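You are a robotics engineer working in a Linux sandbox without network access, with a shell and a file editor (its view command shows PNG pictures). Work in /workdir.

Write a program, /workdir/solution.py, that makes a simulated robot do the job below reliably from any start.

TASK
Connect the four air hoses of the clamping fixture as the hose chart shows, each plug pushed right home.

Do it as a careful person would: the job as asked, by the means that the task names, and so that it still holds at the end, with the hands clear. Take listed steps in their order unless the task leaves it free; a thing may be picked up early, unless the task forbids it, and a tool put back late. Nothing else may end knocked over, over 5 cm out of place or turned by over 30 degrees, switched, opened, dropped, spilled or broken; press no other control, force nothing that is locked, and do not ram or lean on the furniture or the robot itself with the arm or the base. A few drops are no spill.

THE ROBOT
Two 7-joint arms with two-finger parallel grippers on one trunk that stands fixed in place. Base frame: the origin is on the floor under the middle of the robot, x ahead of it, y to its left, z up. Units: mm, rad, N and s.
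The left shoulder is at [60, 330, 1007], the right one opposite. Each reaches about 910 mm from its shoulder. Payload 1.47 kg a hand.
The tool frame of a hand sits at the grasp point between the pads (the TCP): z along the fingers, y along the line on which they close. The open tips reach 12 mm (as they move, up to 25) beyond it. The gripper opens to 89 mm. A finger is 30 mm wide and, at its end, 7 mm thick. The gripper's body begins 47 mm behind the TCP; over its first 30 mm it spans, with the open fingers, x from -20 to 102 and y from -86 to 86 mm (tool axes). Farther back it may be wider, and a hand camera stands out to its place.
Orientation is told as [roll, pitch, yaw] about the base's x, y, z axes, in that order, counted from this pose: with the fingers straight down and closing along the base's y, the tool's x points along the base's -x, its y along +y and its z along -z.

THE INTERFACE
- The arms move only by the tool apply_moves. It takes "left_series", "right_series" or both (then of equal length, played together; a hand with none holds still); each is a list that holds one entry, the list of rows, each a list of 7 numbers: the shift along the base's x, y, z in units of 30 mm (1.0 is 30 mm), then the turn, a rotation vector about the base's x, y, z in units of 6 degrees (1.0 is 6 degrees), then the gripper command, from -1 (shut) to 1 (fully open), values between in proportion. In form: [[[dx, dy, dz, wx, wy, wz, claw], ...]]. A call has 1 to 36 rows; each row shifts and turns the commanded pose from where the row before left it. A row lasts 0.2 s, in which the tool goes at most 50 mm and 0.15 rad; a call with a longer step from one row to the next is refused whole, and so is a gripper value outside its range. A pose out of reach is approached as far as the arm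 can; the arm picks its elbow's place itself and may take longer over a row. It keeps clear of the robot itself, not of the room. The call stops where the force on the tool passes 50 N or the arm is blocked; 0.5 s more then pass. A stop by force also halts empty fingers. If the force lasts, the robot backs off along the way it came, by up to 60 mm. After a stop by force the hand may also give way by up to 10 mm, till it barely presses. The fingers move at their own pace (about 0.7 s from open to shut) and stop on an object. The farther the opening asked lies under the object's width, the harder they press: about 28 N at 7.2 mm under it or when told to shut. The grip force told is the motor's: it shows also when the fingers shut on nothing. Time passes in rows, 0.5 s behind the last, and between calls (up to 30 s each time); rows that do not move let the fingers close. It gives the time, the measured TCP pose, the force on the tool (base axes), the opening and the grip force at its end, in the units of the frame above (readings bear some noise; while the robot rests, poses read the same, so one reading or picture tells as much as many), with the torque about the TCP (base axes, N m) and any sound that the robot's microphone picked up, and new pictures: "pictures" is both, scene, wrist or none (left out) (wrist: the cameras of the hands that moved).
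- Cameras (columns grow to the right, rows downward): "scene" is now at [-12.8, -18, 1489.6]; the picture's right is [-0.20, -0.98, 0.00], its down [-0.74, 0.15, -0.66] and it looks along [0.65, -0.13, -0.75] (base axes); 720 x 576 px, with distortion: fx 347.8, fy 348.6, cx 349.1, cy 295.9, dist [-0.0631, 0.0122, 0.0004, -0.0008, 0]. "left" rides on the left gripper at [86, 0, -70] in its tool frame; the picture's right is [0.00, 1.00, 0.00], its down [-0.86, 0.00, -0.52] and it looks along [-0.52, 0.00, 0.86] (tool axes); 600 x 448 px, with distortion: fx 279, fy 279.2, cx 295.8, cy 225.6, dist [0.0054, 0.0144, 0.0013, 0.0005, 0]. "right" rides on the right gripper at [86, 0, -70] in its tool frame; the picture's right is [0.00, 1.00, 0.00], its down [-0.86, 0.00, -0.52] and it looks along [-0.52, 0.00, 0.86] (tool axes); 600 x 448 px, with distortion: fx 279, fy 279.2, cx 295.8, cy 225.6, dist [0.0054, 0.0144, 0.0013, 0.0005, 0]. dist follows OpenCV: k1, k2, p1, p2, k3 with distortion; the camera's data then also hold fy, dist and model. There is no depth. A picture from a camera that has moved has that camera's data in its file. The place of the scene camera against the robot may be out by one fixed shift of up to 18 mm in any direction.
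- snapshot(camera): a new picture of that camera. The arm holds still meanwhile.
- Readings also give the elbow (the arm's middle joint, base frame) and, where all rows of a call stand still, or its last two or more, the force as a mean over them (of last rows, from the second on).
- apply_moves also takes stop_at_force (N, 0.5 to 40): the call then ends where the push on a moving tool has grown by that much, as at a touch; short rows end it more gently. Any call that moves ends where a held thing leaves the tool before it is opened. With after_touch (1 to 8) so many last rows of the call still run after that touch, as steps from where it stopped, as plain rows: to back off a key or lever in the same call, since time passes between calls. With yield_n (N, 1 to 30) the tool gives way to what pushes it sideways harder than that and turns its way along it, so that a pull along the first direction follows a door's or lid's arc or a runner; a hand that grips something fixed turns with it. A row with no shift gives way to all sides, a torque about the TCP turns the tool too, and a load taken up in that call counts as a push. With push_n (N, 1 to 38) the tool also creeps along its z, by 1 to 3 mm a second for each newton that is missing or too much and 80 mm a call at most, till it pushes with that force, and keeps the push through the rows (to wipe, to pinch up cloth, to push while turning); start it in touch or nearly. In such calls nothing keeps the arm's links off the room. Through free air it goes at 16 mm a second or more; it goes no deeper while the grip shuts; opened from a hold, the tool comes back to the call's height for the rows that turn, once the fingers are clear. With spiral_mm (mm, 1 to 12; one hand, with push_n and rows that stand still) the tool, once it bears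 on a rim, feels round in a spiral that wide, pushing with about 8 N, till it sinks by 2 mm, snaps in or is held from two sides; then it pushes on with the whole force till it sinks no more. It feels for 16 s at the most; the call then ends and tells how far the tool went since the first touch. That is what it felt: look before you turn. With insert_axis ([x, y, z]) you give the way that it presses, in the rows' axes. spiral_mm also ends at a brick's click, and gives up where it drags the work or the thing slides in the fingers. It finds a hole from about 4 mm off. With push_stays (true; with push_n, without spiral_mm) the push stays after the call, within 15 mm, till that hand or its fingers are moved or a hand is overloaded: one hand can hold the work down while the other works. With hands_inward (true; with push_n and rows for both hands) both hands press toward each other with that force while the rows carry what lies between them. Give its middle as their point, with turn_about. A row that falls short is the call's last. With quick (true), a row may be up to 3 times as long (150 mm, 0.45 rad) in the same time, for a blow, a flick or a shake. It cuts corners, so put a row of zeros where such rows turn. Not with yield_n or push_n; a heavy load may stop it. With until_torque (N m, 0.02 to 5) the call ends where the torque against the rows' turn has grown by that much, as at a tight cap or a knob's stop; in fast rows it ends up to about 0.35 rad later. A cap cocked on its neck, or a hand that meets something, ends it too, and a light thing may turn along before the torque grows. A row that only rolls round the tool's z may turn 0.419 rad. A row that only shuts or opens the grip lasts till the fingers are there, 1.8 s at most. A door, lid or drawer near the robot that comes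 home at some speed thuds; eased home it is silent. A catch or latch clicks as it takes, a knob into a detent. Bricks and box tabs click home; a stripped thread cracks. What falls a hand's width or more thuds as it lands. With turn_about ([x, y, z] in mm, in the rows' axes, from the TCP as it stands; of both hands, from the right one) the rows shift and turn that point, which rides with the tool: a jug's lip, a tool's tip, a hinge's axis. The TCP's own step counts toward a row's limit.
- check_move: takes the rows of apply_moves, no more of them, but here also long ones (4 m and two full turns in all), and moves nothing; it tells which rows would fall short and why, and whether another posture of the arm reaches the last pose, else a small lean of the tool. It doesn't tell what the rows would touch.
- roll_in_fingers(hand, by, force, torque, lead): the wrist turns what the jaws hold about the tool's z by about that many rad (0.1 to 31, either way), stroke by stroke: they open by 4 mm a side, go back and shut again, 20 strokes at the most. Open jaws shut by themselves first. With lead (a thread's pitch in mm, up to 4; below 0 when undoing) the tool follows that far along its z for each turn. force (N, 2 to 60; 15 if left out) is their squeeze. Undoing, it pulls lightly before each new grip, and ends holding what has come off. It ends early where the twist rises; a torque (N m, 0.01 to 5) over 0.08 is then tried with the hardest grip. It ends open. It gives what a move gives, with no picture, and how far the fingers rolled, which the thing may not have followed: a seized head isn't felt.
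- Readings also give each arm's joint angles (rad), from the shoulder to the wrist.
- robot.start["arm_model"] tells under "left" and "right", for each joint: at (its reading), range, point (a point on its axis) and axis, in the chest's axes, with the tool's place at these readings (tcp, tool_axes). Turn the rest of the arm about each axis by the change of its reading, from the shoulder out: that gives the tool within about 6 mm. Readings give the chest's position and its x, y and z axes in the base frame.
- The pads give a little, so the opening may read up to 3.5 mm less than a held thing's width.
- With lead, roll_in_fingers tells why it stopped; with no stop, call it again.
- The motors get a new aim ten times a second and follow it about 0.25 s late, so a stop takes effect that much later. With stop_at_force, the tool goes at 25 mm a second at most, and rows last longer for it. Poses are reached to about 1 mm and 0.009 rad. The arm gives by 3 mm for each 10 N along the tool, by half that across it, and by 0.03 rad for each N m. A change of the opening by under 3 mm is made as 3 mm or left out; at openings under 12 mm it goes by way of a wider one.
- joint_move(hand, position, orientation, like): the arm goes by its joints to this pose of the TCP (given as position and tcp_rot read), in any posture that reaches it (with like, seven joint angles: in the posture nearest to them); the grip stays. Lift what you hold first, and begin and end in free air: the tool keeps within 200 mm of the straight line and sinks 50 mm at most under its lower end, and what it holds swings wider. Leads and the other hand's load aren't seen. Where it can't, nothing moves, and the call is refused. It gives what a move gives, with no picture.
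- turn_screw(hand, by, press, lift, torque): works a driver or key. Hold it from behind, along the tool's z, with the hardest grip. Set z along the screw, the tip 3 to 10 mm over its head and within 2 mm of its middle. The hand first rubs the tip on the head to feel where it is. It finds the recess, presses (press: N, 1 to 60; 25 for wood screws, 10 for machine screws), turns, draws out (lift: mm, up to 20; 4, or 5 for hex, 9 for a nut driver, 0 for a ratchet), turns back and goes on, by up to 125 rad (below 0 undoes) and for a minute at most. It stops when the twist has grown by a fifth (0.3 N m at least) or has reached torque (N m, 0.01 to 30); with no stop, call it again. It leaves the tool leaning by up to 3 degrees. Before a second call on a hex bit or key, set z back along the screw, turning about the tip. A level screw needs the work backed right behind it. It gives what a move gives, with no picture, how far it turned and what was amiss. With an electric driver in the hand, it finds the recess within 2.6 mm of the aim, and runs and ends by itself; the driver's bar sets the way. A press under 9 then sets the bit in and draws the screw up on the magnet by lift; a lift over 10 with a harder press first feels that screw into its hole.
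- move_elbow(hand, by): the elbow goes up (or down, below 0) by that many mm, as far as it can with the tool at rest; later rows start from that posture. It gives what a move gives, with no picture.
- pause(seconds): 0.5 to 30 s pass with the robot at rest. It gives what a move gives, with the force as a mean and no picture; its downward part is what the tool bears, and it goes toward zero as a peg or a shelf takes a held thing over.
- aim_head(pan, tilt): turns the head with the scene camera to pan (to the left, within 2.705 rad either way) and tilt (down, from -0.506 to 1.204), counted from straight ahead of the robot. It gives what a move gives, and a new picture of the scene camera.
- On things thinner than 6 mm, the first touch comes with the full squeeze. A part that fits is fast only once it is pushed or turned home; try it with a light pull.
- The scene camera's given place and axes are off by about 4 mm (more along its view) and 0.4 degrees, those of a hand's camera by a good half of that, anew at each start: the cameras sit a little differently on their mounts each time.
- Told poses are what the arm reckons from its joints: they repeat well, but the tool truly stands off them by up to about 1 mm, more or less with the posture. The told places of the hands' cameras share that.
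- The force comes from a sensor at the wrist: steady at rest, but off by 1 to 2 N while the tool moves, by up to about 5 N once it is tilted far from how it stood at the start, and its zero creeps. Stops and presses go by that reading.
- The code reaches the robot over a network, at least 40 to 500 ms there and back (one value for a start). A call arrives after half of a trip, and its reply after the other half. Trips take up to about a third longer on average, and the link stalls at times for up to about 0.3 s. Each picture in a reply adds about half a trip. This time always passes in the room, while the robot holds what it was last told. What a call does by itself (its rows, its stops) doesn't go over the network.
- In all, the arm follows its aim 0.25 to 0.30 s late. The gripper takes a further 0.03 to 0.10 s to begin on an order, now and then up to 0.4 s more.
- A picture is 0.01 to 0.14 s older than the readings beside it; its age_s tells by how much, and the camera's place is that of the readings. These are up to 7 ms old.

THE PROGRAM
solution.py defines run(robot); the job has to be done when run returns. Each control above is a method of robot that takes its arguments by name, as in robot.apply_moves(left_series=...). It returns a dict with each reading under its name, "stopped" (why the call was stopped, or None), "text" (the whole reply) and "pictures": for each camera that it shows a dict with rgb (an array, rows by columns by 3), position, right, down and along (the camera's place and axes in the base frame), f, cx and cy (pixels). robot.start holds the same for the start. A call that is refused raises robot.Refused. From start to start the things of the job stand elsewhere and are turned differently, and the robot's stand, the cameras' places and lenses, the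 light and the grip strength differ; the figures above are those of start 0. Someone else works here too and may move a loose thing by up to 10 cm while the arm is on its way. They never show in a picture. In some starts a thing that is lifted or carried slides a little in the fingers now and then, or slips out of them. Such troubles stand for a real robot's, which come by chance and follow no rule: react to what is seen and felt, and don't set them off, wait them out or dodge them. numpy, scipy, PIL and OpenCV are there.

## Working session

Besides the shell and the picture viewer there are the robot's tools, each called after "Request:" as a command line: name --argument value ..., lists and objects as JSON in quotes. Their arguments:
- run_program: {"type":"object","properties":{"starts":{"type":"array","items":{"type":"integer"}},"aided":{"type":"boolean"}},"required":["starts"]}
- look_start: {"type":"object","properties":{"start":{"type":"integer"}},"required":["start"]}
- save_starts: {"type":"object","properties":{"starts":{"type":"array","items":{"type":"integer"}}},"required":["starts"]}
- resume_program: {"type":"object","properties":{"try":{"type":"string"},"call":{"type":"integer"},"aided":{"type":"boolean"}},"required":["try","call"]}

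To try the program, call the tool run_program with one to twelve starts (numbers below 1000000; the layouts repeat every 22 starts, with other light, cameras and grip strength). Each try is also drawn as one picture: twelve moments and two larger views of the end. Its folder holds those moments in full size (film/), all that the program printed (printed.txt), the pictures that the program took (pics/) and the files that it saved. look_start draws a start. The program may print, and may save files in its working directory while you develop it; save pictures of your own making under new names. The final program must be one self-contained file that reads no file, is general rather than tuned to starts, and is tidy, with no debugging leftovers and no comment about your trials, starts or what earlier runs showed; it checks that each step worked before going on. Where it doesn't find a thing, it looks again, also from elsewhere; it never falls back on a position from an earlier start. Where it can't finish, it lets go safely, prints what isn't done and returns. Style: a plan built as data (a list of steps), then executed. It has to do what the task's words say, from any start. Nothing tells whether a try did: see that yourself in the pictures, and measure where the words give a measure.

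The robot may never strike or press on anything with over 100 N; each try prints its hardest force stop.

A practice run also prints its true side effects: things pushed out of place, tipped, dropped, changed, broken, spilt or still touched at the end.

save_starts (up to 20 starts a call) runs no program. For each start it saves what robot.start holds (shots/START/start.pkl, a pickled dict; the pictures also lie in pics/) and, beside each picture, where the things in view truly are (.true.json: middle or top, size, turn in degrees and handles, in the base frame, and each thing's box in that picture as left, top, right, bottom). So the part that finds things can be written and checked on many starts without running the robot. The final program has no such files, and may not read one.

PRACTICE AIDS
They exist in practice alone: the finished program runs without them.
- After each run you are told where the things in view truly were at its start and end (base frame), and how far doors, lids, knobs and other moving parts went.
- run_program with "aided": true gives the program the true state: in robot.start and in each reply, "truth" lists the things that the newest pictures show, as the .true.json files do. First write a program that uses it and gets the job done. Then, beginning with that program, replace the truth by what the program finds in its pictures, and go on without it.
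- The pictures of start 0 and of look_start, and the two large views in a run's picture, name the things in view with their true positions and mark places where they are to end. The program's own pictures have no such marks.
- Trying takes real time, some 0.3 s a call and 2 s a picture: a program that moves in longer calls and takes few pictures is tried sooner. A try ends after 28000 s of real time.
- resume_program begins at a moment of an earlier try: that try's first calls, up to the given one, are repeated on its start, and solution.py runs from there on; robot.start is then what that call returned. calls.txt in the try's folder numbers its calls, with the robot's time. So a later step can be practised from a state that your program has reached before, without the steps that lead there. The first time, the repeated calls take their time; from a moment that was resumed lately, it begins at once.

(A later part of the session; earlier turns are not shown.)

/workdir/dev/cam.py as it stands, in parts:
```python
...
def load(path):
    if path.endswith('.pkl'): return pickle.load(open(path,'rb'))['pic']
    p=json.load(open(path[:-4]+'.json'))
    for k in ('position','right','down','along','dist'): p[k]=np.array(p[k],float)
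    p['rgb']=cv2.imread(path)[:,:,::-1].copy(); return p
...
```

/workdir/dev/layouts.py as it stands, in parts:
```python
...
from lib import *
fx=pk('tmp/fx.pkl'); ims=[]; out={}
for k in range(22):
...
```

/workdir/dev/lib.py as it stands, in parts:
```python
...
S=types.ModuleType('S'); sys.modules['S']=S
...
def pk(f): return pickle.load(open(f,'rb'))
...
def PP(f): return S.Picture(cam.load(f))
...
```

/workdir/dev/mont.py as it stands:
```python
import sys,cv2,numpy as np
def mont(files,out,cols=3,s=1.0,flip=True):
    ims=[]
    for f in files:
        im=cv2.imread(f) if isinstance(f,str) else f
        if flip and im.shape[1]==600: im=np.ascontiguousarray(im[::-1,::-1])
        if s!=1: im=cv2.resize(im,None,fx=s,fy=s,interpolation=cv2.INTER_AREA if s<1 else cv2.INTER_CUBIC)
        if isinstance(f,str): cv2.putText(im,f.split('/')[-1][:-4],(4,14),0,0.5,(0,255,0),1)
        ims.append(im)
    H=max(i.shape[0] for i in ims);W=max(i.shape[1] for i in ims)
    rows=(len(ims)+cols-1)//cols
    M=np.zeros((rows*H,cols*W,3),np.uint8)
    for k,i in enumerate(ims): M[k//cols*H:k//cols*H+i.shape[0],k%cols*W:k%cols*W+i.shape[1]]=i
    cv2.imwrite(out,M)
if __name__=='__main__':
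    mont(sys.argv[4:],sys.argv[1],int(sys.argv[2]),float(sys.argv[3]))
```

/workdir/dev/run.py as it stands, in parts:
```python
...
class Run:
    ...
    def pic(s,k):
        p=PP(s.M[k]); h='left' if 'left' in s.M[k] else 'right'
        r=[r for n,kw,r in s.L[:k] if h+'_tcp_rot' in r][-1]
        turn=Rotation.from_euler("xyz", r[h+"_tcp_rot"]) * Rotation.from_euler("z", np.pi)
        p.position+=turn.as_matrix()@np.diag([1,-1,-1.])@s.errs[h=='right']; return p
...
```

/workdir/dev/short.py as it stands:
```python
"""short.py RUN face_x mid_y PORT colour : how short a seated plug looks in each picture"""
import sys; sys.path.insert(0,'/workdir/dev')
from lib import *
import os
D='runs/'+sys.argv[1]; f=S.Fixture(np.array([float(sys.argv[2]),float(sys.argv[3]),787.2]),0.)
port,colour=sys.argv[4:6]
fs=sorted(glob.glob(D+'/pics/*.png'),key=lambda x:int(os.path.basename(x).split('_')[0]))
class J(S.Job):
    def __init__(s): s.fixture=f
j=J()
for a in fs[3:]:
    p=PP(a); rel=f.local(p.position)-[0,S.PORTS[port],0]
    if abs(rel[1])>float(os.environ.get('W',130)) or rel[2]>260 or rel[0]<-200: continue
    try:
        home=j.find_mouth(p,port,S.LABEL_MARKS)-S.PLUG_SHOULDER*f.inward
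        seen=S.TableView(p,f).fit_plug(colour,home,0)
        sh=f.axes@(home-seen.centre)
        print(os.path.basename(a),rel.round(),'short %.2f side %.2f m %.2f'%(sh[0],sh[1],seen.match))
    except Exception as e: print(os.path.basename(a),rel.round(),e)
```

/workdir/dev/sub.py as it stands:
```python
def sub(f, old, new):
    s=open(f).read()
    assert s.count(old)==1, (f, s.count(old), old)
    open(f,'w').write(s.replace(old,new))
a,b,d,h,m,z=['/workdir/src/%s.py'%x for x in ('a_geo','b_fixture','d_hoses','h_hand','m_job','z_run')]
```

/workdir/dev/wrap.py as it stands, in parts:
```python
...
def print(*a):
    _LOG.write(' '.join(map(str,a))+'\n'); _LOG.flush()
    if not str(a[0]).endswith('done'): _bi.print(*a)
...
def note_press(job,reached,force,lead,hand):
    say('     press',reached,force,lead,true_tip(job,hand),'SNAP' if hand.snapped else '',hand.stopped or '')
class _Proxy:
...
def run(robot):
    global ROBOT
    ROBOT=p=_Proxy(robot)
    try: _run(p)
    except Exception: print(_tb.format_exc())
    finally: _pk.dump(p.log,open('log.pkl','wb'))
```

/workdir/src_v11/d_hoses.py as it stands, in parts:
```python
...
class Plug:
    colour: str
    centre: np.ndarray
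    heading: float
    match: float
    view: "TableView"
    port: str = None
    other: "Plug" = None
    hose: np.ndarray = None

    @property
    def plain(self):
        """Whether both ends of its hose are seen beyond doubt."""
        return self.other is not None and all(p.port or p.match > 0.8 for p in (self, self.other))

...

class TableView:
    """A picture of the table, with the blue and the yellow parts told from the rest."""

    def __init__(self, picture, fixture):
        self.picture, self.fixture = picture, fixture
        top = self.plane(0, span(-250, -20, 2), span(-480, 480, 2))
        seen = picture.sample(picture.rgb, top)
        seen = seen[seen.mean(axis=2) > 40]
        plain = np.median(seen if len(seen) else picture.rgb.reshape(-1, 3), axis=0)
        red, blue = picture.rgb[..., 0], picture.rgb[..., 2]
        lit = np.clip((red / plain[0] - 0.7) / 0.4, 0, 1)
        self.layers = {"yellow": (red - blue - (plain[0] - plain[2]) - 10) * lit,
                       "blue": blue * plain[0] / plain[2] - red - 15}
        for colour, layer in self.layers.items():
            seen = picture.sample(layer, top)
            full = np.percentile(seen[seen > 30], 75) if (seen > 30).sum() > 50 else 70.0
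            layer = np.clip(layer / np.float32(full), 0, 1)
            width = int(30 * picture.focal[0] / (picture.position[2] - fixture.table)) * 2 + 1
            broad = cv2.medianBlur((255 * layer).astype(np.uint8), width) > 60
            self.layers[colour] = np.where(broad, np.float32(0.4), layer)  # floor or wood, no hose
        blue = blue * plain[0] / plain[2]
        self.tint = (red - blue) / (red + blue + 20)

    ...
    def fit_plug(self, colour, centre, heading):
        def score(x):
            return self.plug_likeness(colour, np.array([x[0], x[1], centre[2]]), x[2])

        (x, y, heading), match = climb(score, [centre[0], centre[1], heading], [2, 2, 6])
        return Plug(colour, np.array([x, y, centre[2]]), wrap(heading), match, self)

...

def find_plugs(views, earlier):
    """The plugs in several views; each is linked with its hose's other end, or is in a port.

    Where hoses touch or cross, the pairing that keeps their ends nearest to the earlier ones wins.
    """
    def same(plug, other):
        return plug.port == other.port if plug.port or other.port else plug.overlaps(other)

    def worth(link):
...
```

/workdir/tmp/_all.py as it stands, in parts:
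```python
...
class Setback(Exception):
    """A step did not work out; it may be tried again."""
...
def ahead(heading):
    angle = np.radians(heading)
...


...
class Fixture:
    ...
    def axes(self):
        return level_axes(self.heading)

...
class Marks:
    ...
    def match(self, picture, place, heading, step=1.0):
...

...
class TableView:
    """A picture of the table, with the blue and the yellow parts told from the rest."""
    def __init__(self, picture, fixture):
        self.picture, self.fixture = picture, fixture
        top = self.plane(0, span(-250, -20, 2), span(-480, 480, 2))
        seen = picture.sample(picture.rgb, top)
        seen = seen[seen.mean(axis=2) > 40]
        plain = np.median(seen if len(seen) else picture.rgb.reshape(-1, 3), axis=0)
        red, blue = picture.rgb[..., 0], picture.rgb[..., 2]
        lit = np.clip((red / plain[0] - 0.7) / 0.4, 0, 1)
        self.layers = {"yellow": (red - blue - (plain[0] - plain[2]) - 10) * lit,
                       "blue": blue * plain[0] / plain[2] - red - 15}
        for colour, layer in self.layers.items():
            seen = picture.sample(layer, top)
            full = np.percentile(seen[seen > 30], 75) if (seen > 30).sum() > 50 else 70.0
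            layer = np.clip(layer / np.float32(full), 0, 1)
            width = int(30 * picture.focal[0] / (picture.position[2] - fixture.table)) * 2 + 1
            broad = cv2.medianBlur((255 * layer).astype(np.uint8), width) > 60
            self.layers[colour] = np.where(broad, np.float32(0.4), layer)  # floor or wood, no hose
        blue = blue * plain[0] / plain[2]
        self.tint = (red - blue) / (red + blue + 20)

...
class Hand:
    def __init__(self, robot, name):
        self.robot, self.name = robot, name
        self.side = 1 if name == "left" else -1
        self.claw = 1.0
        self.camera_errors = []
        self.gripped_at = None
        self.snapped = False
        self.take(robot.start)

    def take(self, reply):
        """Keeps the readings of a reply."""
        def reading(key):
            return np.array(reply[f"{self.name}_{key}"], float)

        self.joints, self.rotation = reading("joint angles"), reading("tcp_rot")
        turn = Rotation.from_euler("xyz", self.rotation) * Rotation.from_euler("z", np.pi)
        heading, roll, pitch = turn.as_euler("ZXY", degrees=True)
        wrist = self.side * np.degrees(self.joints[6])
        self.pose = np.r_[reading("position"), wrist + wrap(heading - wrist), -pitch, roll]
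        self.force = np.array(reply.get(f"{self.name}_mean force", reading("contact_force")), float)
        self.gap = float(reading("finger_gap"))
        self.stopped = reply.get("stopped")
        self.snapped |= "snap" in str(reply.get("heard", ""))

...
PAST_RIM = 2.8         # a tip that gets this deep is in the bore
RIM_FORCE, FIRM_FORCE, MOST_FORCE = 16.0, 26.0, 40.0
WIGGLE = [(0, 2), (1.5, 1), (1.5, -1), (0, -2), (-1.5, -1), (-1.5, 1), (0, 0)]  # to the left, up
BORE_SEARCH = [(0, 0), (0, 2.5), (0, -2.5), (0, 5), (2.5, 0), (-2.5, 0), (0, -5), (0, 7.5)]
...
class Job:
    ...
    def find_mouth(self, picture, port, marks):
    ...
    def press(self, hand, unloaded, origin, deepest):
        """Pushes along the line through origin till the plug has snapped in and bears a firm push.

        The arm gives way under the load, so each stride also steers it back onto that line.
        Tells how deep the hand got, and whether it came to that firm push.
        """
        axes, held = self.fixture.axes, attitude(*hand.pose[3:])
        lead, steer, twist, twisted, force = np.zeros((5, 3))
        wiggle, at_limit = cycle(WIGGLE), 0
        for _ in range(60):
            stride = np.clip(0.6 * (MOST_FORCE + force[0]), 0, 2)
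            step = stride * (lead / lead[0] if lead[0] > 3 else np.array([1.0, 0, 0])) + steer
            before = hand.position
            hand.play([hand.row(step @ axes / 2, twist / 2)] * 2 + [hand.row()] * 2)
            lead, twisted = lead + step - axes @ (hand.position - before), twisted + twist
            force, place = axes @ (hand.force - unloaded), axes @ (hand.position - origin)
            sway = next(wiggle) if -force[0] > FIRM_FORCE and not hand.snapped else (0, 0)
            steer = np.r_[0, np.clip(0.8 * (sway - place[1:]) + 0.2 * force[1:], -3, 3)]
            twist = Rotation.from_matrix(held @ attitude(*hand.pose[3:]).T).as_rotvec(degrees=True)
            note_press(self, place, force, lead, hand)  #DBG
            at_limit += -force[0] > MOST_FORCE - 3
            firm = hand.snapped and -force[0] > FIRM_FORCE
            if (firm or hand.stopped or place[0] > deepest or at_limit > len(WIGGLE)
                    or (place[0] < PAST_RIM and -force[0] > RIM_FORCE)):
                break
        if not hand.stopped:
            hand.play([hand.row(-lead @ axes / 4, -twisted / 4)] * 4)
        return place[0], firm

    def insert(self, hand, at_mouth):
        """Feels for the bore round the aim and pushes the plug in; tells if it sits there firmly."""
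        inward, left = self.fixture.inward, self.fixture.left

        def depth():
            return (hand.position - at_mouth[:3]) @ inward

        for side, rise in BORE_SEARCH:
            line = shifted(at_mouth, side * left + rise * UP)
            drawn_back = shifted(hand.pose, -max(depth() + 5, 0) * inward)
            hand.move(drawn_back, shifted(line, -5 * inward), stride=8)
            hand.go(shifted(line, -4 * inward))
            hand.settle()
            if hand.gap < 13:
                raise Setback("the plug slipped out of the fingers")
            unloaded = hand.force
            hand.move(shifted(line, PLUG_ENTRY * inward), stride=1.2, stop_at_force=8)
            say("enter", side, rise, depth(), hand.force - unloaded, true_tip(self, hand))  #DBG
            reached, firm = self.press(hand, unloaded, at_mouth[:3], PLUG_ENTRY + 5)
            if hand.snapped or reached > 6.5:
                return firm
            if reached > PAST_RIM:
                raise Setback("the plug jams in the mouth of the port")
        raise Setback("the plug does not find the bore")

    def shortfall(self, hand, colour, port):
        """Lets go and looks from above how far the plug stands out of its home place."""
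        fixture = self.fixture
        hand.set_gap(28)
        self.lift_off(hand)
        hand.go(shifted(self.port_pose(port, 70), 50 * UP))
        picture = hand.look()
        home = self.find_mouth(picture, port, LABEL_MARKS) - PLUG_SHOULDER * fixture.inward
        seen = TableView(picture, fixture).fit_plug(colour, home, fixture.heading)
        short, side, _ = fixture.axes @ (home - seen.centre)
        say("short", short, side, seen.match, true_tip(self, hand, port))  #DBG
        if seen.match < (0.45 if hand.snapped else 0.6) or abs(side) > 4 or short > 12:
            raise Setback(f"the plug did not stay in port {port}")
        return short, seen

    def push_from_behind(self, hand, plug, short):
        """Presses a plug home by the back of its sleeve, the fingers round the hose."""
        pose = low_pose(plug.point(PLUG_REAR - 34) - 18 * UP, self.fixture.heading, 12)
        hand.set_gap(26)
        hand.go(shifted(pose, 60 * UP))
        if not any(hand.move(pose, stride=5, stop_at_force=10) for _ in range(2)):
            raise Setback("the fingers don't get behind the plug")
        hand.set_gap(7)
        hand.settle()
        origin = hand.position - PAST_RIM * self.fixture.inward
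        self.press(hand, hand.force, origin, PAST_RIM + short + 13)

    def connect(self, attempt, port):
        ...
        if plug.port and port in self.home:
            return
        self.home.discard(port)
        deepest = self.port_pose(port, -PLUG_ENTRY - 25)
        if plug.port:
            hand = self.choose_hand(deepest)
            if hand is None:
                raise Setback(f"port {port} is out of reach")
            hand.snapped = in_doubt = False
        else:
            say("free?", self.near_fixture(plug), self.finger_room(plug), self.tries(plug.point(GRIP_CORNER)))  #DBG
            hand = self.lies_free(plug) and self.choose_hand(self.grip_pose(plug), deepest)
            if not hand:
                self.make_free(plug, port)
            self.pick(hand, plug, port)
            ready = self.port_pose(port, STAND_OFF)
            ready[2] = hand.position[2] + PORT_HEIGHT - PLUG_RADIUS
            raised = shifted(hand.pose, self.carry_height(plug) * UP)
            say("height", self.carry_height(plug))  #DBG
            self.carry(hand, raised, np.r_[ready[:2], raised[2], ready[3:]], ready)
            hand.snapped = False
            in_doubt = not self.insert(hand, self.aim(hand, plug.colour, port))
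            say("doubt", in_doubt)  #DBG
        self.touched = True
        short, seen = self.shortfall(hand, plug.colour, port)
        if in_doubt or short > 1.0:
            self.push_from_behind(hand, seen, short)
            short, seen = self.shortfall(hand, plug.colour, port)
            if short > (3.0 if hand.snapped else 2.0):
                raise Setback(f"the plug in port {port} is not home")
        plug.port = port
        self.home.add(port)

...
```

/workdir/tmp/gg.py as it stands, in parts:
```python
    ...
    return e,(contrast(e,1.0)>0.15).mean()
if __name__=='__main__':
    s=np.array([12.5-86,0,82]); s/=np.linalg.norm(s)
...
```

View /workdir/tmp/m.png

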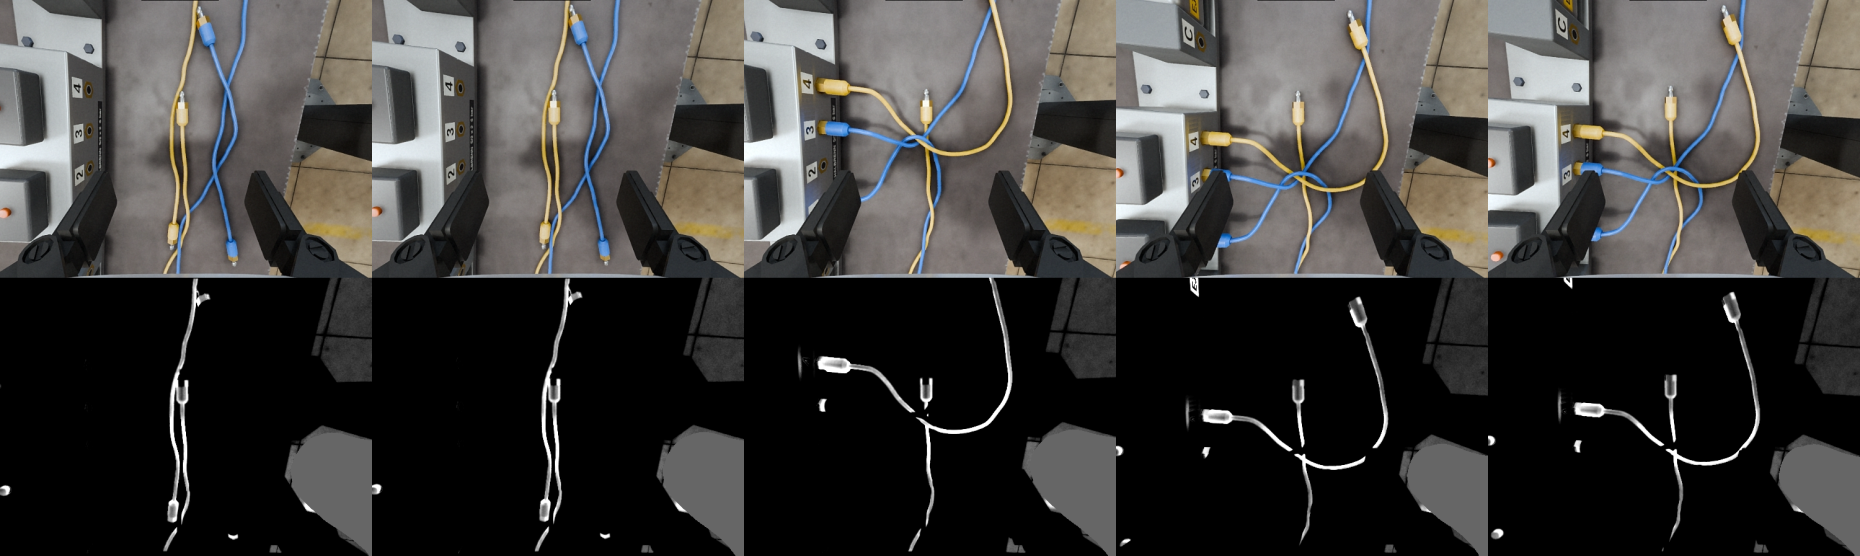

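```bash
cd /workdir; python3 - <<'E'
import sys; sys.path.insert(0,'dev')
from lib import *
p=PP('runs/048_start201/pics/262_right.png')
im=p.rgb.astype(int)
print('plain',np.median(im[200:300,180:400].reshape(-1,3),axis=0))
for y in (160,168,176,184,192,215): print(y,[tuple(im[y,x]) for x in range(282,308,3)])
print('seated'); 
for y in range(212,238,4): print(y,[tuple(im[y,x]) for x in (150,160,170,200)])
p=PP('runs/048_start201/pics/598_left.png'); im=p.rgb.astype(int)
print([tuple(im[110,x]) for x in range(280,312,3)])
E
ls tmp/*.py; sed -n 1,60p tmp/t3.py
```

```text
plain [98. 95. 92.]
160 [(np.int64(155), np.int64(153), np.int64(152)), (np.int64(146), np.int64(141), np.int64(140)), (np.int64(132), np.int64(127), np.int64(125)), (np.int64(177), np.int64(177), np.int64(177)), (np.int64(179), np.int64(185), np.int64(186)), (np.int64(125), np.int64(124), np.int64(122)), (np.int64(109), np.int64(104), np.int64(100)), (np.int64(122), np.int64(119), np.int64(115)), (np.int64(131), np.int64(127), np.int64(124))]
168 [(np.int64(146), np.int64(142), np.int64(136)), (np.int64(105), np.int64(81), np.int64(47)), (np.int64(231), np.int64(219), np.int64(191)), (np.int64(226), np.int64(212), np.int64(189)), (np.int64(231), np.int64(217), np.int64(190)), (np.int64(201), np.int64(172), np.int64(119)), (np.int64(206), np.int64(176), np.int64(112)), (np.int64(138), np.int64(117), np.int64(85)), (np.int64(120), np.int64(116), np.int64(113))]
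176 [(np.int64(139), np.int64(133), np.int64(126)), (np.int64(221), np.int64(195), np.int64(139)), (np.int64(229), np.int64(211), np.int64(171)), (np.int64(233), np.int64(221), np.int64(193)), (np.int64(235), np.int64(223), np.int64(193)), (np.int64(228), np.int64(212), np.int64(170)), (np.int64(226), np.int64(201), np.int64(142)), (np.int64(102), np.int64(86), np.int64(58)), (np.int64(118), np.int64(113), np.int64(111))]
184 [(np.int64(137), np.int64(130), np.int64(123)), (np.int64(220), np.int64(197), np.int64(146)), (np.int64(232), np.int64(211), np.int64(169)), (np.int64(232), np.int64(220), np.int64(190)), (np.int64(233), np.int64(221), np.int64(191)), (np.int64(232), np.int64(216), np.int64(175)), (np.int64(225), np.int64(203), np.int64(146)), (np.int64(148), np.int64(125), np.int64(85)), (np.int64(116), np.int64(110), np.int64(107))]
192 [(np.int64(143), np.int64(137), np.int64(132)), (np.int64(210), np.int64(186), np.int64(131)), (np.int64(232), np.int64(212), np.int64(166)), (np.int64(236), np.int64(225), np.int64(196)), (np.int64(237), np.int64(226), np.int64(197)), (np.int64(231), np.int64(214), np.int64(174)), (np.int64(226), np.int64(204), np.int64(146)), (np.int64(177), np.int64(155), np.int64(106)), (np.int64(116), np.int64(109), np.int64(107))]
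215 [(np.int64(134), np.int64(128), np.int64(122)), (np.int64(119), np.int64(114), np.int64(108)), (np.int64(106), np.int64(100), np.int64(94)), (np.int64(105), np.int64(91), np.int64(67)), (np.int64(232), np.int64(211), np.int64(161)), (np.int64(195), np.int64(171), np.int64(109)), (np.int64(80), np.int64(74), np.int64(68)), (np.int64(95), np.int64(89), np.int64(86)), (np.int64(104), np.int64(97), np.int64(97))]
seated
212 [(np.int64(103), np.int64(85), np.int64(46)), (np.int64(70), np.int64(56), np.int64(12)), (np.int64(32), np.int64(19), np.int64(0)), (np.int64(49), np.int64(47), np.int64(44))]
216 [(np.int64(211), np.int64(182), np.int64(99)), (np.int64(215), np.int64(186), np.int64(94)), (np.int64(214), np.int64(183), np.int64(91)), (np.int64(64), np.int64(61), np.int64(58))]
220 [(np.int64(222), np.int64(195), np.int64(124)), (np.int64(222), np.int64(199), np.int64(137)), (np.int64(224), np.int64(204), np.int64(149)), (np.int64(102), np.int64(93), np.int64(88))]
224 [(np.int64(225), np.int64(202), np.int64(146)), (np.int64(224), np.int64(206), np.int64(159)), (np.int64(229), np.int64(212), np.int64(173)), (np.int64(225), np.int64(205), np.int64(153))]
228 [(np.int64(220), np.int64(191), np.int64(117)), (np.int64(222), np.int64(198), np.int64(134)), (np.int64(225), np.int64(205), np.int64(159)), (np.int64(227), np.int64(207), np.int64(160))]
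232 [(np.int64(178), np.int64(148), np.int64(76)), (np.int64(209), np.int64(175), np.int64(84)), (np.int64(213), np.int64(179), np.int64(97)), (np.int64(123), np.int64(114), np.int64(110))]
236 [(np.int64(63), np.int64(59), np.int64(56)), (np.int64(20), np.int64(14), np.int64(9)), (np.int64(28), np.int64(17), np.int64(4)), (np.int64(122), np.int64(116), np.int64(114))]
[(np.int64(124), np.int64(105), np.int64(80)), (np.int64(206), np.int64(161), np.int64(58)), (np.int64(214), np.int64(167), np.int64(66)), (np.int64(222), np.int64(181), np.int64(99)), (np.int64(225), np.int64(192), np.int64(129)), (np.int64(230), np.int64(202), np.int64(158)), (np.int64(227), np.int64(195), np.int64(141)), (np.int64(227), np.int64(194), np.int64(135)), (np.int64(224), np.int64(187), np.int64(114)), (np.int64(213), np.int64(173), np.int64(82)), (np.int64(115), np.int64(97), np.int64(67))]
tmp/_all.py
tmp/exp164.py
tmp/exp165.py
tmp/exp175.py
tmp/exp201.py
tmp/g.py
tmp/gg.py
tmp/m.py
tmp/s.py
tmp/t.py
tmp/t1.py
tmp/t127.py
tmp/t2.py
tmp/t3.py
tmp/t4.py
tmp/t5.py
tmp/t6.py
exec(open('/workdir/dev/run.py').read())
import sys,re
from multiprocessing import Pool
def ends(txt):
    out=[]
    for part in txt.split(' | '):
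        e=re.findall(r'\((-?\d+),(-?\d+),-?\d+\):\d+|(\w):\d+',part)
        out.append((part[0],[x[2] or np.array([float(x[0]),float(x[1])]) for x in e]))
    return out
def eq(a,b): return a==b if isinstance(a,str) and isinstance(b,str) else not isinstance(a,str) and not isinstance(b,str) and np.linalg.norm(a-b)<16
def agree(A,B):
    A,B=ends(A),ends(B)
    return len(A)==len(B) and all(any(c==d and len(e)==len(g) and (all(map(eq,e,g)) or all(map(eq,e,g[::-1]))) for d,g in B) for c,e in A)
def one(D):
    R=Run(D); out=[]; earlier=[]; groups=[]; home=set(); hover=None; done=[]
    for l in open(D+'/dbg.txt'):
        if m:=re.match(r'  \[(\d+)\] survey (.*)',l):
            k=int(m[1])
            if groups and k-groups[-1][0][-1][0]==3 and len(groups[-1][0])<3 and not done: groups[-1][0].append((k,m[2]))
            else: groups.append(([(k,m[2])],done,set(home))); done=[]
        if m:=re.search(r'hover \[ *(\S+) +(\S+) *\]',l): hover=np.array([float(m[1]),float(m[2])])
        if (m:=re.match(r'(\w+) plug into port (\w): done',l)) and m[2] not in home: home.add(m[2]); done.append((m[1],m[2],hover))
    n=0;extra=0
    for looks,done,home in groups[:26]:
        for c,port,at in done:
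            cand=[p for p in earlier if p.colour==c and not p.port]
            if cand: min(cand,key=lambda p:np.linalg.norm(R.f.local(p.centre)[:2]-at)).port=port
        V=[]
        for k,txt in looks:
            V+=R.views(k); P=S.find_plugs(V,earlier)
            if sum(p.plain for p in P)==8: break
        n+=1; extra+=sum(p.plain for p in P)<8
        new=describe(R.f,P); ports={p.port for p in P if p.port}
        if ports!=home or not any(agree(new,t) for _,t in looks[-1:]): out.append('%s %d %s\n   new %s\n   old %s'%(D[5:],k,'PORTS %s'%(ports^home) if ports!=home else '',new,looks[-1][1]))
        earlier=P
    return out,n,extra
with Pool(int(os.environ.get('N',4))) as p: res=p.map(one,sys.argv[1:],1)
for o,_,_ in res:
    for l in o: print(l)
print(sum(r[1] for r in res),'surveys, not plain',sum(r[2] for r in res))
```

```bash
cd /workdir; nproc; ls runs | sed 's/_.*//' | uniq -c | tail -24 | tr '\n' ' '; cat > tmp/t7.py <<'E'
"""close looks of many runs under variants of the yellow layer"""
import sys; sys.path.insert(0,'/workdir/dev')
from lib import *
import os,re
from multiprocessing import Pool
FX=pk('tmp/fx.pkl')
src=open('src/d_hoses.py').read()
OLD='(red - blue - (plain[0] - plain[2]) - 10) * lit,'
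def variant(expr):
    cls=src[src.index('class TableView'):src.index('def find_plugs')]
    assert OLD in cls
    d=dict(S.__dict__); exec(cls.replace(OLD,OLD[:-1]+' * '+expr+','),d); return d['TableView']
VAR=[variant(e) for e in ('1','np.clip(blue / plain[2], 1, 2)','np.clip(blue / plain[2], 1, 2.2) ** 1.5','np.interp(red, [205, 235], [1, 2.5]).astype(np.float32)','np.interp(blue/np.maximum(red,1), [0.5, 0.82], [1, 3]).astype(np.float32)')]
def one(D):
    n=int(D.split('start')[1]); m,h=FX[n%22]; f=S.Fixture(np.r_[m[:2],787.2],0.); out=[]
    for a in sorted(glob.glob(D+'/pics/*.png')):
        if 'scene' in a: continue
        j=json.load(open(a[:-3]+'json'))
        if not 972<j['position'][2]<984 or j['along'][2]>-.97: continue
        p=PP(a); head=np.degrees(np.arctan2(-j['down'][1],-j['down'][0]))
        c=np.array(j['position'])-0*S.ahead(head); c[2]=748
        res=[]
        for V in VAR:
            v=V(p,f)
            best=max((v.fit_plug(col,c+o*S.ahead(head),head+t) for col in S.COLOURS for t in (0,180) for o in (0,)),key=lambda q:q.match)
            res.append((best.colour,best.match,best.centre,best.heading))
        out.append((a,res,head,c))
    return out
if __name__=='__main__':
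    with Pool(4) as p: R=sum(p.map(one,sys.argv[1:],1),[])
    pickle.dump(R,open('tmp/t7.pkl','wb'))
E
time python3 tmp/t7.py runs/048_start201 runs/045_start171; python3 - <<'E'
import pickle,numpy as np
for a,res,h,c in pickle.load(open('/workdir/tmp/t7.pkl','rb')):
    print(a[5:],res[0][0],[round(r[1],2) for r in res],np.round(np.dot(res[2][2]-c,[np.cos(np.radians(h)),np.sin(np.radians(h)),0]),1))
E
```

```text
2
      1 027       1 028       4 029      12 030       1 031       1 032      12 033       1 034       1 035      12 036      12 037       1 038       1 039      12 040       1 041       1 042       1 043       1 044      12 045       6 046       1 047      12 048       1 049       1 050 048_start201/pics/010_left.png blue [np.float64(0.23), np.float64(0.23), np.float64(0.23), np.float64(0.22), np.float64(0.23)] 16.3
048_start201/pics/043_right.png yellow [np.float64(0.57), np.float64(0.75), np.float64(0.77), np.float64(0.71), np.float64(0.77)] -1.2
048_start201/pics/065_right.png yellow [np.float64(0.56), np.float64(0.76), np.float64(0.77), np.float64(0.74), np.float64(0.78)] -3.0
048_start201/pics/078_right.png yellow [np.float64(0.57), np.float64(0.76), np.float64(0.77), np.float64(0.73), np.float64(0.78)] -1.2
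048_start201/pics/091_left.png yellow [np.float64(0.94), np.float64(0.97), np.float64(0.98), np.float64(0.94), np.float64(0.98)] 4.1
048_start201/pics/113_left.png yellow [np.float64(0.78), np.float64(0.96), np.float64(0.97), np.float64(0.94), np.float64(0.97)] 4.0
048_start201/pics/157_right.png blue [np.float64(0.98), np.float64(0.98), np.float64(0.98), np.float64(0.98), np.float64(0.98)] 2.9
048_start201/pics/199_left.png blue [np.float64(0.99), np.float64(0.99), np.float64(0.99), np.float64(0.99), np.float64(0.99)] 1.2
048_start201/pics/241_right.png yellow [np.float64(0.66), np.float64(0.86), np.float64(0.87), np.float64(0.82), np.float64(0.88)] -1.8
048_start201/pics/262_right.png yellow [np.float64(0.6), np.float64(0.89), np.float64(0.95), np.float64(0.87), np.float64(0.96)] -2.9
048_start201/pics/270_right.png yellow [np.float64(0.58), np.float64(0.85), np.float64(0.94), np.float64(0.82), np.float64(0.95)] 2.8
048_start201/pics/277_right.png yellow [np.float64(0.59), np.float64(0.89), np.float64(0.95), np.float64(0.86), np.float64(0.96)] -2.9
048_start201/pics/285_right.png yellow [np.float64(0.55), np.float64(0.85), np.float64(0.94), np.float64(0.6), np.float64(0.95)] -1.4
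048_start201/pics/293_left.png blue [np.float64(0.98), np.float64(0.98), np.float64(0.98), np.float64(0.98), np.float64(0.98)] 2.9
048_start201/pics/313_left.png blue [np.float64(0.98), np.float64(0.98), np.float64(0.98), np.float64(0.98), np.float64(0.98)] 0.3
048_start201/pics/353_right.png blue [np.float64(0.98), np.float64(0.98), np.float64(0.98), np.float64(0.98), np.float64(0.98)] 3.5
048_start201/pics/415_right.png yellow [np.float64(0.93), np.float64(0.94), np.float64(0.93), np.float64(0.9), np.float64(0.93)] 1.7
048_start201/pics/429_right.png yellow [np.float64(0.84), np.float64(0.93), np.float64(0.94), np.float64(0.91), np.float64(0.94)] 1.9
048_start201/pics/444_right.png yellow [np.float64(0.76), np.float64(0.93), np.float64(0.93), np.float64(0.9), np.float64(0.94)] 2.7
048_start201/pics/464_left.png yellow [np.float64(0.91), np.float64(0.94), np.float64(0.94), np.float64(0.92), np.float64(0.95)] 4.6
048_start201/pics/503_right.png yellow [np.float64(0.69), np.float64(0.92), np.float64(0.95), np.float64(0.76), np.float64(0.96)] 2.9
048_start201/pics/523_right.png yellow [np.float64(0.68), np.float64(0.92), np.float64(0.94), np.float64(0.89), np.float64(0.96)] 2.7
048_start201/pics/566_left.png yellow [np.float64(0.9), np.float64(0.93), np.float64(0.95), np.float64(0.93), np.float64(0.94)] -0.3
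045_start171/pics/011_left.png blue [np.float64(0.0), np.float64(0.0), np.float64(0.0), np.float64(0.0), np.float64(0.0)] 0.0
045_start171/pics/052_right.png yellow [np.float64(0.91), np.float64(0.93), np.float64(0.93), np.float64(0.9), np.float64(0.94)] 3.1
045_start171/pics/077_right.png yellow [np.float64(0.95), np.float64(0.96), np.float64(0.96), np.float64(0.93), np.float64(0.95)] 0.2
045_start171/pics/129_right.png blue [np.float64(0.9), np.float64(0.9), np.float64(0.9), np.float64(0.9), np.float64(0.9)] -0.7
045_start171/pics/150_right.png blue [np.float64(0.98), np.float64(0.98), np.float64(0.98), np.float64(0.98), np.float64(0.98)] -0.2
045_start171/pics/200_right.png blue [np.float64(0.98), np.float64(0.98), np.float64(0.98), np.float64(0.98), np.float64(0.98)] -1.6
045_start171/pics/228_right.png blue [np.float64(0.99), np.float64(0.99), np.float64(0.99), np.float64(0.99), np.float64(0.99)] -1.6
045_start171/pics/314_right.png yellow [np.float64(0.51), np.float64(0.56), np.float64(0.58), np.float64(0.5), np.float64(0.67)] -2.5
045_start171/pics/328_right.png yellow [np.float64(0.53), np.float64(0.55), np.float64(0.59), np.float64(0.5), np.float64(0.66)] -3.1
045_start171/pics/344_right.png yellow [np.float64(0.53), np.float64(0.57), np.float64(0.59), np.float64(0.53), np.float64(0.66)] 9.9
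045_start171/pics/358_right.png yellow [np.float64(0.92), np.float64(0.95), np.float64(0.95), np.float64(0.93), np.float64(0.95)] 0.3
045_start171/pics/396_right.png yellow [np.float64(0.97), np.float64(0.97), np.float64(0.97), np.float64(0.96), np.float64(0.96)] 2.6
045_start171/pics/451_left.png blue [np.float64(0.99), np.float64(0.99), np.float64(0.99), np.float64(0.99), np.float64(0.99)] 1.1
045_start171/pics/493_right.png blue [np.float64(0.98), np.float64(0.98), np.float64(0.98), np.float64(0.98), np.float64(0.98)] 1.4
045_start171/pics/531_right.png yellow [np.float64(0.96), np.float64(0.97), np.float64(0.97), np.float64(0.96), np.float64(0.97)] 0.4
045_start171/pics/571_left.png yellow [np.float64(0.94), np.float64(0.96), np.float64(0.96), np.float64(0.95), np.float64(0.96)] 2.9
real	0m18.616s
user	0m31.069s
sys	0m0.262s
```

```bash
cd /workdir; python3 - <<'E'
import sys; sys.path.insert(0,'dev'); sys.path.insert(0,'tmp')
from t7 import *
f=S.Fixture(np.array([683.,-70,787.2]),0.)
p=PP('runs/045_start171/pics/314_right.png')
ims=[bgr(p.rgb)]+[np.dstack([np.uint8(255*VAR[i](p,f).layers['yellow'])]*3) for i in (0,2,4)]
im=p.rgb.astype(int); print(np.median(im.reshape(-1,3),axis=0))
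for y in (165,175,185): print([im[y,x].tolist() for x in range(282,312,4)])
cv2.imwrite('tmp/m.png',np.vstack([np.hstack(ims[:2]),np.hstack(ims[2:])]))
E
```

```text
[111. 105.  98.]
[[108, 101, 96], [98, 87, 70], [209, 178, 107], [209, 183, 130], [149, 159, 168], [104, 150, 206], [107, 96, 78], [80, 73, 71]]
[[109, 103, 98], [103, 95, 84], [198, 168, 91], [151, 162, 171], [98, 145, 203], [175, 152, 84], [167, 141, 65], [93, 89, 84]]
[[111, 105, 100], [90, 84, 82], [85, 115, 156], [96, 147, 207], [156, 130, 68], [132, 103, 30], [81, 73, 67], [104, 96, 91]]
```

View /workdir/tmp/m.png

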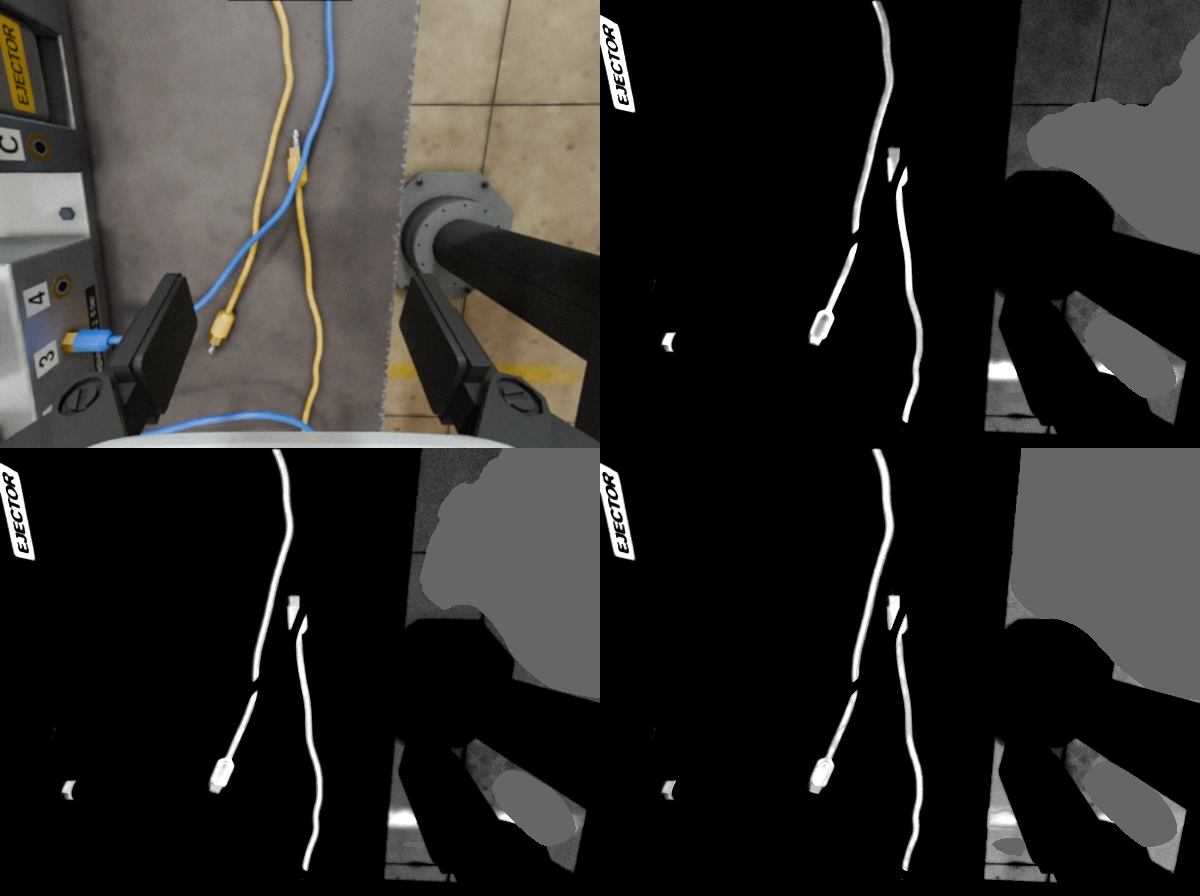

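```bash
cd /workdir; sed -i "s/^VAR=.*/VAR=[variant(e) for e in ('1','np.clip(blue \/ plain[2], 1, 2.2) ** 1.5')]/; s/Pool(4)/Pool(2)/" tmp/t7.py; time python3 tmp/t7.py runs/048_* runs/045_* runs/040_* runs/037_*; python3 - <<'E'
import pickle,numpy as np
R=pickle.load(open('/workdir/tmp/t7.pkl','rb'))
R=[r for r in R if int(r[0].split('/')[-1].split('_')[0])>15]
for col in ('yellow','blue'):
    M=np.array([[x[1] for x in r[1]] for r in R if r[1][1][0]==col])
    print(col,len(M),np.percentile(M,[1,5,10,25,50],axis=0).round(2).T, (M[:,1]<M[:,0]-.03).sum())
    d=np.array([[np.dot(r[1][1][2]-r[1][0][2],[np.cos(np.radians(r[1][0][3])),np.sin(np.radians(r[1][0][3])),0]),np.dot(r[1][1][2]-r[1][0][2],[-np.sin(np.radians(r[1][0][3])),np.cos(np.radians(r[1][0][3])),0])] for r in R if r[1][1][0]==col and r[1][0][1]>.8])
    print(np.percentile(d,[1,10,50,90,99],axis=0).round(2).T)
for a,res,h,c in R:
    if res[1][1]<.72 or res[1][1]<res[0][1]-.03: print(a[5:],res[0][0],[round(float(r[1]),2) for r in res])
E
```

```text
yellow 311 [[0.55 0.68 0.76 0.86 0.92]
 [0.74 0.8  0.87 0.93 0.95]] 0
[[-0.12 -0.01  0.14  0.86  3.53]
 [-0.81 -0.13 -0.01  0.07  0.58]]
blue 344 [[0.69 0.87 0.88 0.97 0.98]
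 [0.69 0.87 0.88 0.97 0.98]] 0
[[-0.07 -0.    0.    0.01  0.07]
 [-0.08 -0.01  0.    0.    0.07]]
045_start171/pics/314_right.png yellow [0.51, 0.58]
045_start171/pics/328_right.png yellow [0.53, 0.59]
045_start171/pics/344_right.png yellow [0.53, 0.59]
037_start118/pics/165_left.png blue [0.62, 0.62]
037_start126/pics/206_left.png blue [0.69, 0.69]
037_start127/pics/794_right.png blue [0.65, 0.65]
037_start127/pics/809_right.png blue [0.66, 0.65]
037_start131/pics/290_right.png blue [0.7, 0.7]
real	1m52.594s
user	3m36.733s
sys	0m1.682s
```

```bash
cd /workdir; cat > tmp/t8.py <<'E'
exec(open('/workdir/dev/run.py').read())
import re,sys
from multiprocessing import Pool
def one(D):
    R=Run(D); out=[]; port=None
    j=S.Job.__new__(S.Job); j.fixture=R.f
    for l in open(D+'/dbg.txt'):
        if m:=re.match(r'  \[(\d+)\] mouth (\w)',l): port=m[2]
        if m:=re.match(r'  \[(\d+)\] short (\S+)',l):
            k=int(m[1]); p=R.pic(k); col='yellow' if port in '24AD' else 'blue'
            t=re.search(r'\(\[(\d+)',l)
            try: home=j.find_mouth(p,port,S.LABEL_MARKS)-S.PLUG_SHOULDER*R.f.inward
            except S.Setback: continue
            s=S.TableView(p,R.f).fit_plug(col,home,R.f.heading)
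            out.append((D,k,port,col,float(m[2]),(R.f.axes@(home-s.centre))[0],s.match,t and int(t[1])))
    return out
with Pool(2) as p: R=sum(p.map(one,sys.argv[1:],1),[])
for col in ('yellow','blue'):
    M=np.array([r[4:7] for r in R if r[3]==col and r[4]<2])
    print(col,len(M)); print(np.percentile(M,[1,10,50,90,97,100],axis=0).round(2).T)
for r in R:
    if r[5]>.5 or (r[7] and r[7]%50!=25): print(r)
E
python3 - <<'E'
exec(open('/workdir/dev/sub.py').read())
sub(d,'''        self.layers = {"yellow": (red - blue - (plain[0] - plain[2]) - 10) * lit,''',
'''        glare = np.clip(blue / plain[2], 1, 2.2) ** 1.5  # it washes the yellow out
        self.layers = {"yellow": (red - blue - (plain[0] - plain[2]) - 10) * lit * glare,''')
sub(h,'self.snapped = False','self.snaps = 0')
sub(h,'self.snapped |= "snap" in str(reply.get("heard", ""))','self.snaps += "snap" in str(reply.get("heard", ""))')
sub(m,'''        Tells how deep the hand got, and whether it came to that firm push.
''','''        Tells how deep the hand got, and whether it came to that firm push or to the hardest one.
''')
sub(m,'wiggle, at_limit = cycle(WIGGLE), 0','wiggle, at_limit, snaps, enough = cycle(WIGGLE), 0, hand.snaps, np.inf')
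sub(m,'''            sway = next(wiggle) if -force[0] > FIRM_FORCE and not hand.snapped else (0, 0)
''','''            if hand.snaps > snaps:  # the snap comes a little before the plug is home
                snaps, enough = hand.snaps, max(PAST_SNAP - force[0], FIRM_FORCE)
            sway = next(wiggle) if -force[0] > FIRM_FORCE and np.isinf(enough) else (0, 0)
''')
sub(m,'''            firm = hand.snapped and -force[0] > FIRM_FORCE
            if (firm or hand.stopped or place[0] > deepest or at_limit > len(WIGGLE)
''','''            firm = -force[0] > enough or at_limit > len(WIGGLE)
            if (firm or hand.stopped or place[0] > deepest
''')
sub(m,'RIM_FORCE, FIRM_FORCE, MOST_FORCE = 16.0, 26.0, 40.0','RIM_FORCE, FIRM_FORCE, MOST_FORCE = 16.0, 26.0, 40.0\nPAST_SNAP = 5.0        # the force to add after the snap')
sub(m,'''            if hand.snapped or reached > 6.5:
                return firm
''','''            if hand.snaps or reached > 6.5:
                return firm and hand.snaps > 0
''')
sub(m,'(0.45 if hand.snapped else 0.6)','(0.45 if hand.snaps else 0.6)')
sub(m,'''        origin = hand.position - PAST_RIM * self.fixture.inward
        self.press(hand, hand.force, origin, PAST_RIM + short + 13)
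''','''        unloaded, origin = hand.force, hand.position - PAST_RIM * self.fixture.inward
        for _ in range(3):  # a hose that slides out of the fingers halts the push
            if self.press(hand, unloaded, origin, PAST_RIM + short + 15)[1]:
                return
        raise Setback("the push from behind did not bear on the plug")
''')
sub(m,'hand.snapped = in_doubt = False','hand.snaps, in_doubt = 0, True')
sub(m,'            hand.snapped = False\n','            hand.snaps = 0\n')
sub(m,'(3.0 if hand.snapped else 2.0)','(3.0 if hand.snaps else 2.0)')
E
sed -i 's/hand.snapped/hand.snaps/' dev/wrap.py; grep -n "snapped" src/*.py; time python3 tmp/t8.py runs/046_* runs/036_* runs/030_*; python3 dev/short.py 048_start201 683 30 2 yellow | tail -2
```

```text
src/m_job.py:472:        """Pushes along the line through origin till the plug has snapped in and bears a firm push.
yellow 142
[[-1.33 -0.73 -0.12  0.41  0.76  1.13]
 [-0.89 -0.45  0.12  0.54  0.91  1.27]
 [ 0.87  0.88  0.91  0.93  0.94  0.94]]
blue 144
[[-0.38 -0.3  -0.17  0.17  0.57  1.2 ]
 [-0.37 -0.29 -0.18  0.16  0.57  1.23]
 [ 0.91  0.97  0.98  0.98  0.99  0.99]]
('runs/046_start171', 165, '1', 'blue', 0.0, np.float64(0.0), np.float64(0.0), 654)
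('runs/046_start175', 663, 'A', 'yellow', 0.96, np.float64(0.9928426314354009), np.float64(0.9131959724556789), 623)
('runs/046_start175', 750, '3', 'blue', 1.2, np.float64(1.230166197754676), np.float64(0.9765577819572759), 623)
('runs/046_start176', 201, '4', 'yellow', 0.41, np.float64(0.5026762324483124), np.float64(0.9245508996976488), 675)
('runs/046_start177', 513, 'A', 'yellow', 0.43, np.float64(0.5540139426304894), np.float64(0.9248047443317073), 625)
('runs/046_start186', 73, '4', 'yellow', 0.35, np.float64(0.575709664417901), np.float64(0.9182721055007569), 625)
('runs/046_start186', 95, '4', 'yellow', 0.55, np.float64(0.6396443357677041), np.float64(0.9229787414212299), 625)
('runs/046_start186', 605, 'A', 'yellow', 0.39, np.float64(0.5308927356520292), np.float64(0.9311087584550476), 625)
('runs/036_start101', 67, '2', 'yellow', 0.8, np.float64(1.2721047200569353), np.float64(0.8973612345956923), None)
('runs/036_start103', 103, '2', 'yellow', 0.45, np.float64(0.5232695023276716), np.float64(0.8932769734852187), None)
('runs/036_start103', 245, '4', 'yellow', 0.76, np.float64(1.1640485546915424), np.float64(0.9345006387530752), None)
('runs/036_start103', 355, 'D', 'yellow', 0.35, np.float64(0.6213285052492057), np.float64(0.9341938355732572), None)
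('runs/036_start145', 399, 'A', 'yellow', 0.06, np.float64(0.5406131474237716), np.float64(0.8973778362197496), None)
('runs/036_start91', 118, '4', 'yellow', 0.31, np.float64(0.5188708067501683), np.float64(0.9389050077227031), None)
('runs/036_start93', 198, '2', 'yellow', 0.74, np.float64(0.8338366271733186), np.float64(0.9334152726883416), None)
('runs/036_start93', 236, '4', 'yellow', 0.5, np.float64(0.5777088155074703), np.float64(0.9269258463223569), None)
('runs/030_start44', 203, 'B', 'blue', 0.69, np.float64(0.6910115818163065), np.float64(0.975466164329668), 674)
('runs/030_start44', 236, 'C', 'blue', 0.24, np.float64(0.23683575032912482), np.float64(0.9794334560202261), 674)
('runs/030_start44', 270, 'D', 'yellow', -0.27, np.float64(-0.2021925248823203), np.float64(0.9186297733260222), 674)
('runs/030_start46', 290, 'C', 'blue', 0.37, np.float64(0.37417185467054587), np.float64(0.9753097055571051), 624)
('runs/030_start47', 237, '4', 'yellow', 2.99, np.float64(0.6428280031140058), np.float64(0.7711560209973504), 675)
('runs/030_start48', 183, '3', 'blue', 0.96, np.float64(0.9643331384125592), np.float64(0.9866148473936841), 674)
('runs/030_start48', 526, 'A', 'yellow', -0.06, np.float64(0.0361015979814594), np.float64(0.8960161955104716), 674)
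('runs/030_start49', 45, '1', 'blue', 0.31, np.float64(0.2531532437618038), np.float64(0.9862154333800306), 624)
('runs/030_start49', 200, 'B', 'blue', 0.56, np.float64(0.5702469554051632), np.float64(0.9769386445707395), 624)
('runs/030_start49', 306, 'A', 'yellow', 0.6, np.float64(0.9160914416148126), np.float64(0.9434157422767758), 624)
('runs/030_start51', 336, 'A', 'yellow', 0.54, np.float64(0.589025372787246), np.float64(0.9280611612877859), 624)
('runs/030_start56', 119, '2', 'yellow', 0.28, np.float64(0.3009110323343786), np.float64(0.9266637775770846), 674)
('runs/030_start56', 315, 'D', 'yellow', 0.07, np.float64(-0.0261400461995469), np.float64(0.9233358910148372), 674)
('runs/030_start57', 140, '3', 'blue', 0.23, np.float64(0.23152814138403752), np.float64(0.98853990492421), 674)
('runs/030_start57', 211, '2', 'yellow', 1.13, np.float64(0.9077262040779749), np.float64(0.8858758247564715), 674)
('runs/030_start57', 302, '4', 'yellow', 0.14, np.float64(0.2779792906429583), np.float64(0.9391089751131461), 674)
('runs/030_start57', 416, 'D', 'yellow', -0.21, np.float64(-0.12706013096572893), np.float64(0.9184915920950664), 674)
('runs/030_start57', 446, 'A', 'yellow', -0.35, np.float64(-0.0042182034372763326), np.float64(0.8939803206124259), 674)
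('runs/030_start58', 146, '1', 'blue', 0.57, np.float64(0.5918362947820498), np.float64(0.9777961189927123), 675)
('runs/030_start58', 421, 'D', 'yellow', 0.4, np.float64(0.5044021277441881), np.float64(0.9076041847748514), 674)
('runs/030_start58', 457, 'A', 'yellow', 0.39, np.float64(1.0083584282175246), np.float64(0.9252950819673623), 674)
('runs/030_start59', 59, '1', 'blue', 0.55, np.float64(0.5507455165653388), np.float64(0.9873601339837461), 624)
('runs/030_start59', 166, '3', 'blue', 0.57, np.float64(0.569120260127749), np.float64(0.9885750683114826), 624)
('runs/030_start59', 217, 'B', 'blue', -0.01, np.float64(-0.011077588104757757), np.float64(0.9846317117394983), 624)
('runs/030_start64', 73, '1', 'blue', 0.16, np.float64(0.16819974468731838), np.float64(0.9895398644295057), 674)
('runs/030_start64', 268, 'C', 'blue', 0.08, np.float64(0.08994343379513006), np.float64(0.9835551238390806), 674)
('runs/030_start64', 338, 'A', 'yellow', 0.59, np.float64(0.7370817958641568), np.float64(0.9421588456392189), 674)
598_left.png [-54.  -0. 165.] short 1.77 side 0.31 m 0.92
612_left.png [-54.   1. 165.] short 1.78 side 0.26 m 0.93
real	0m18.881s
user	0m36.004s
sys	0m0.552s
```

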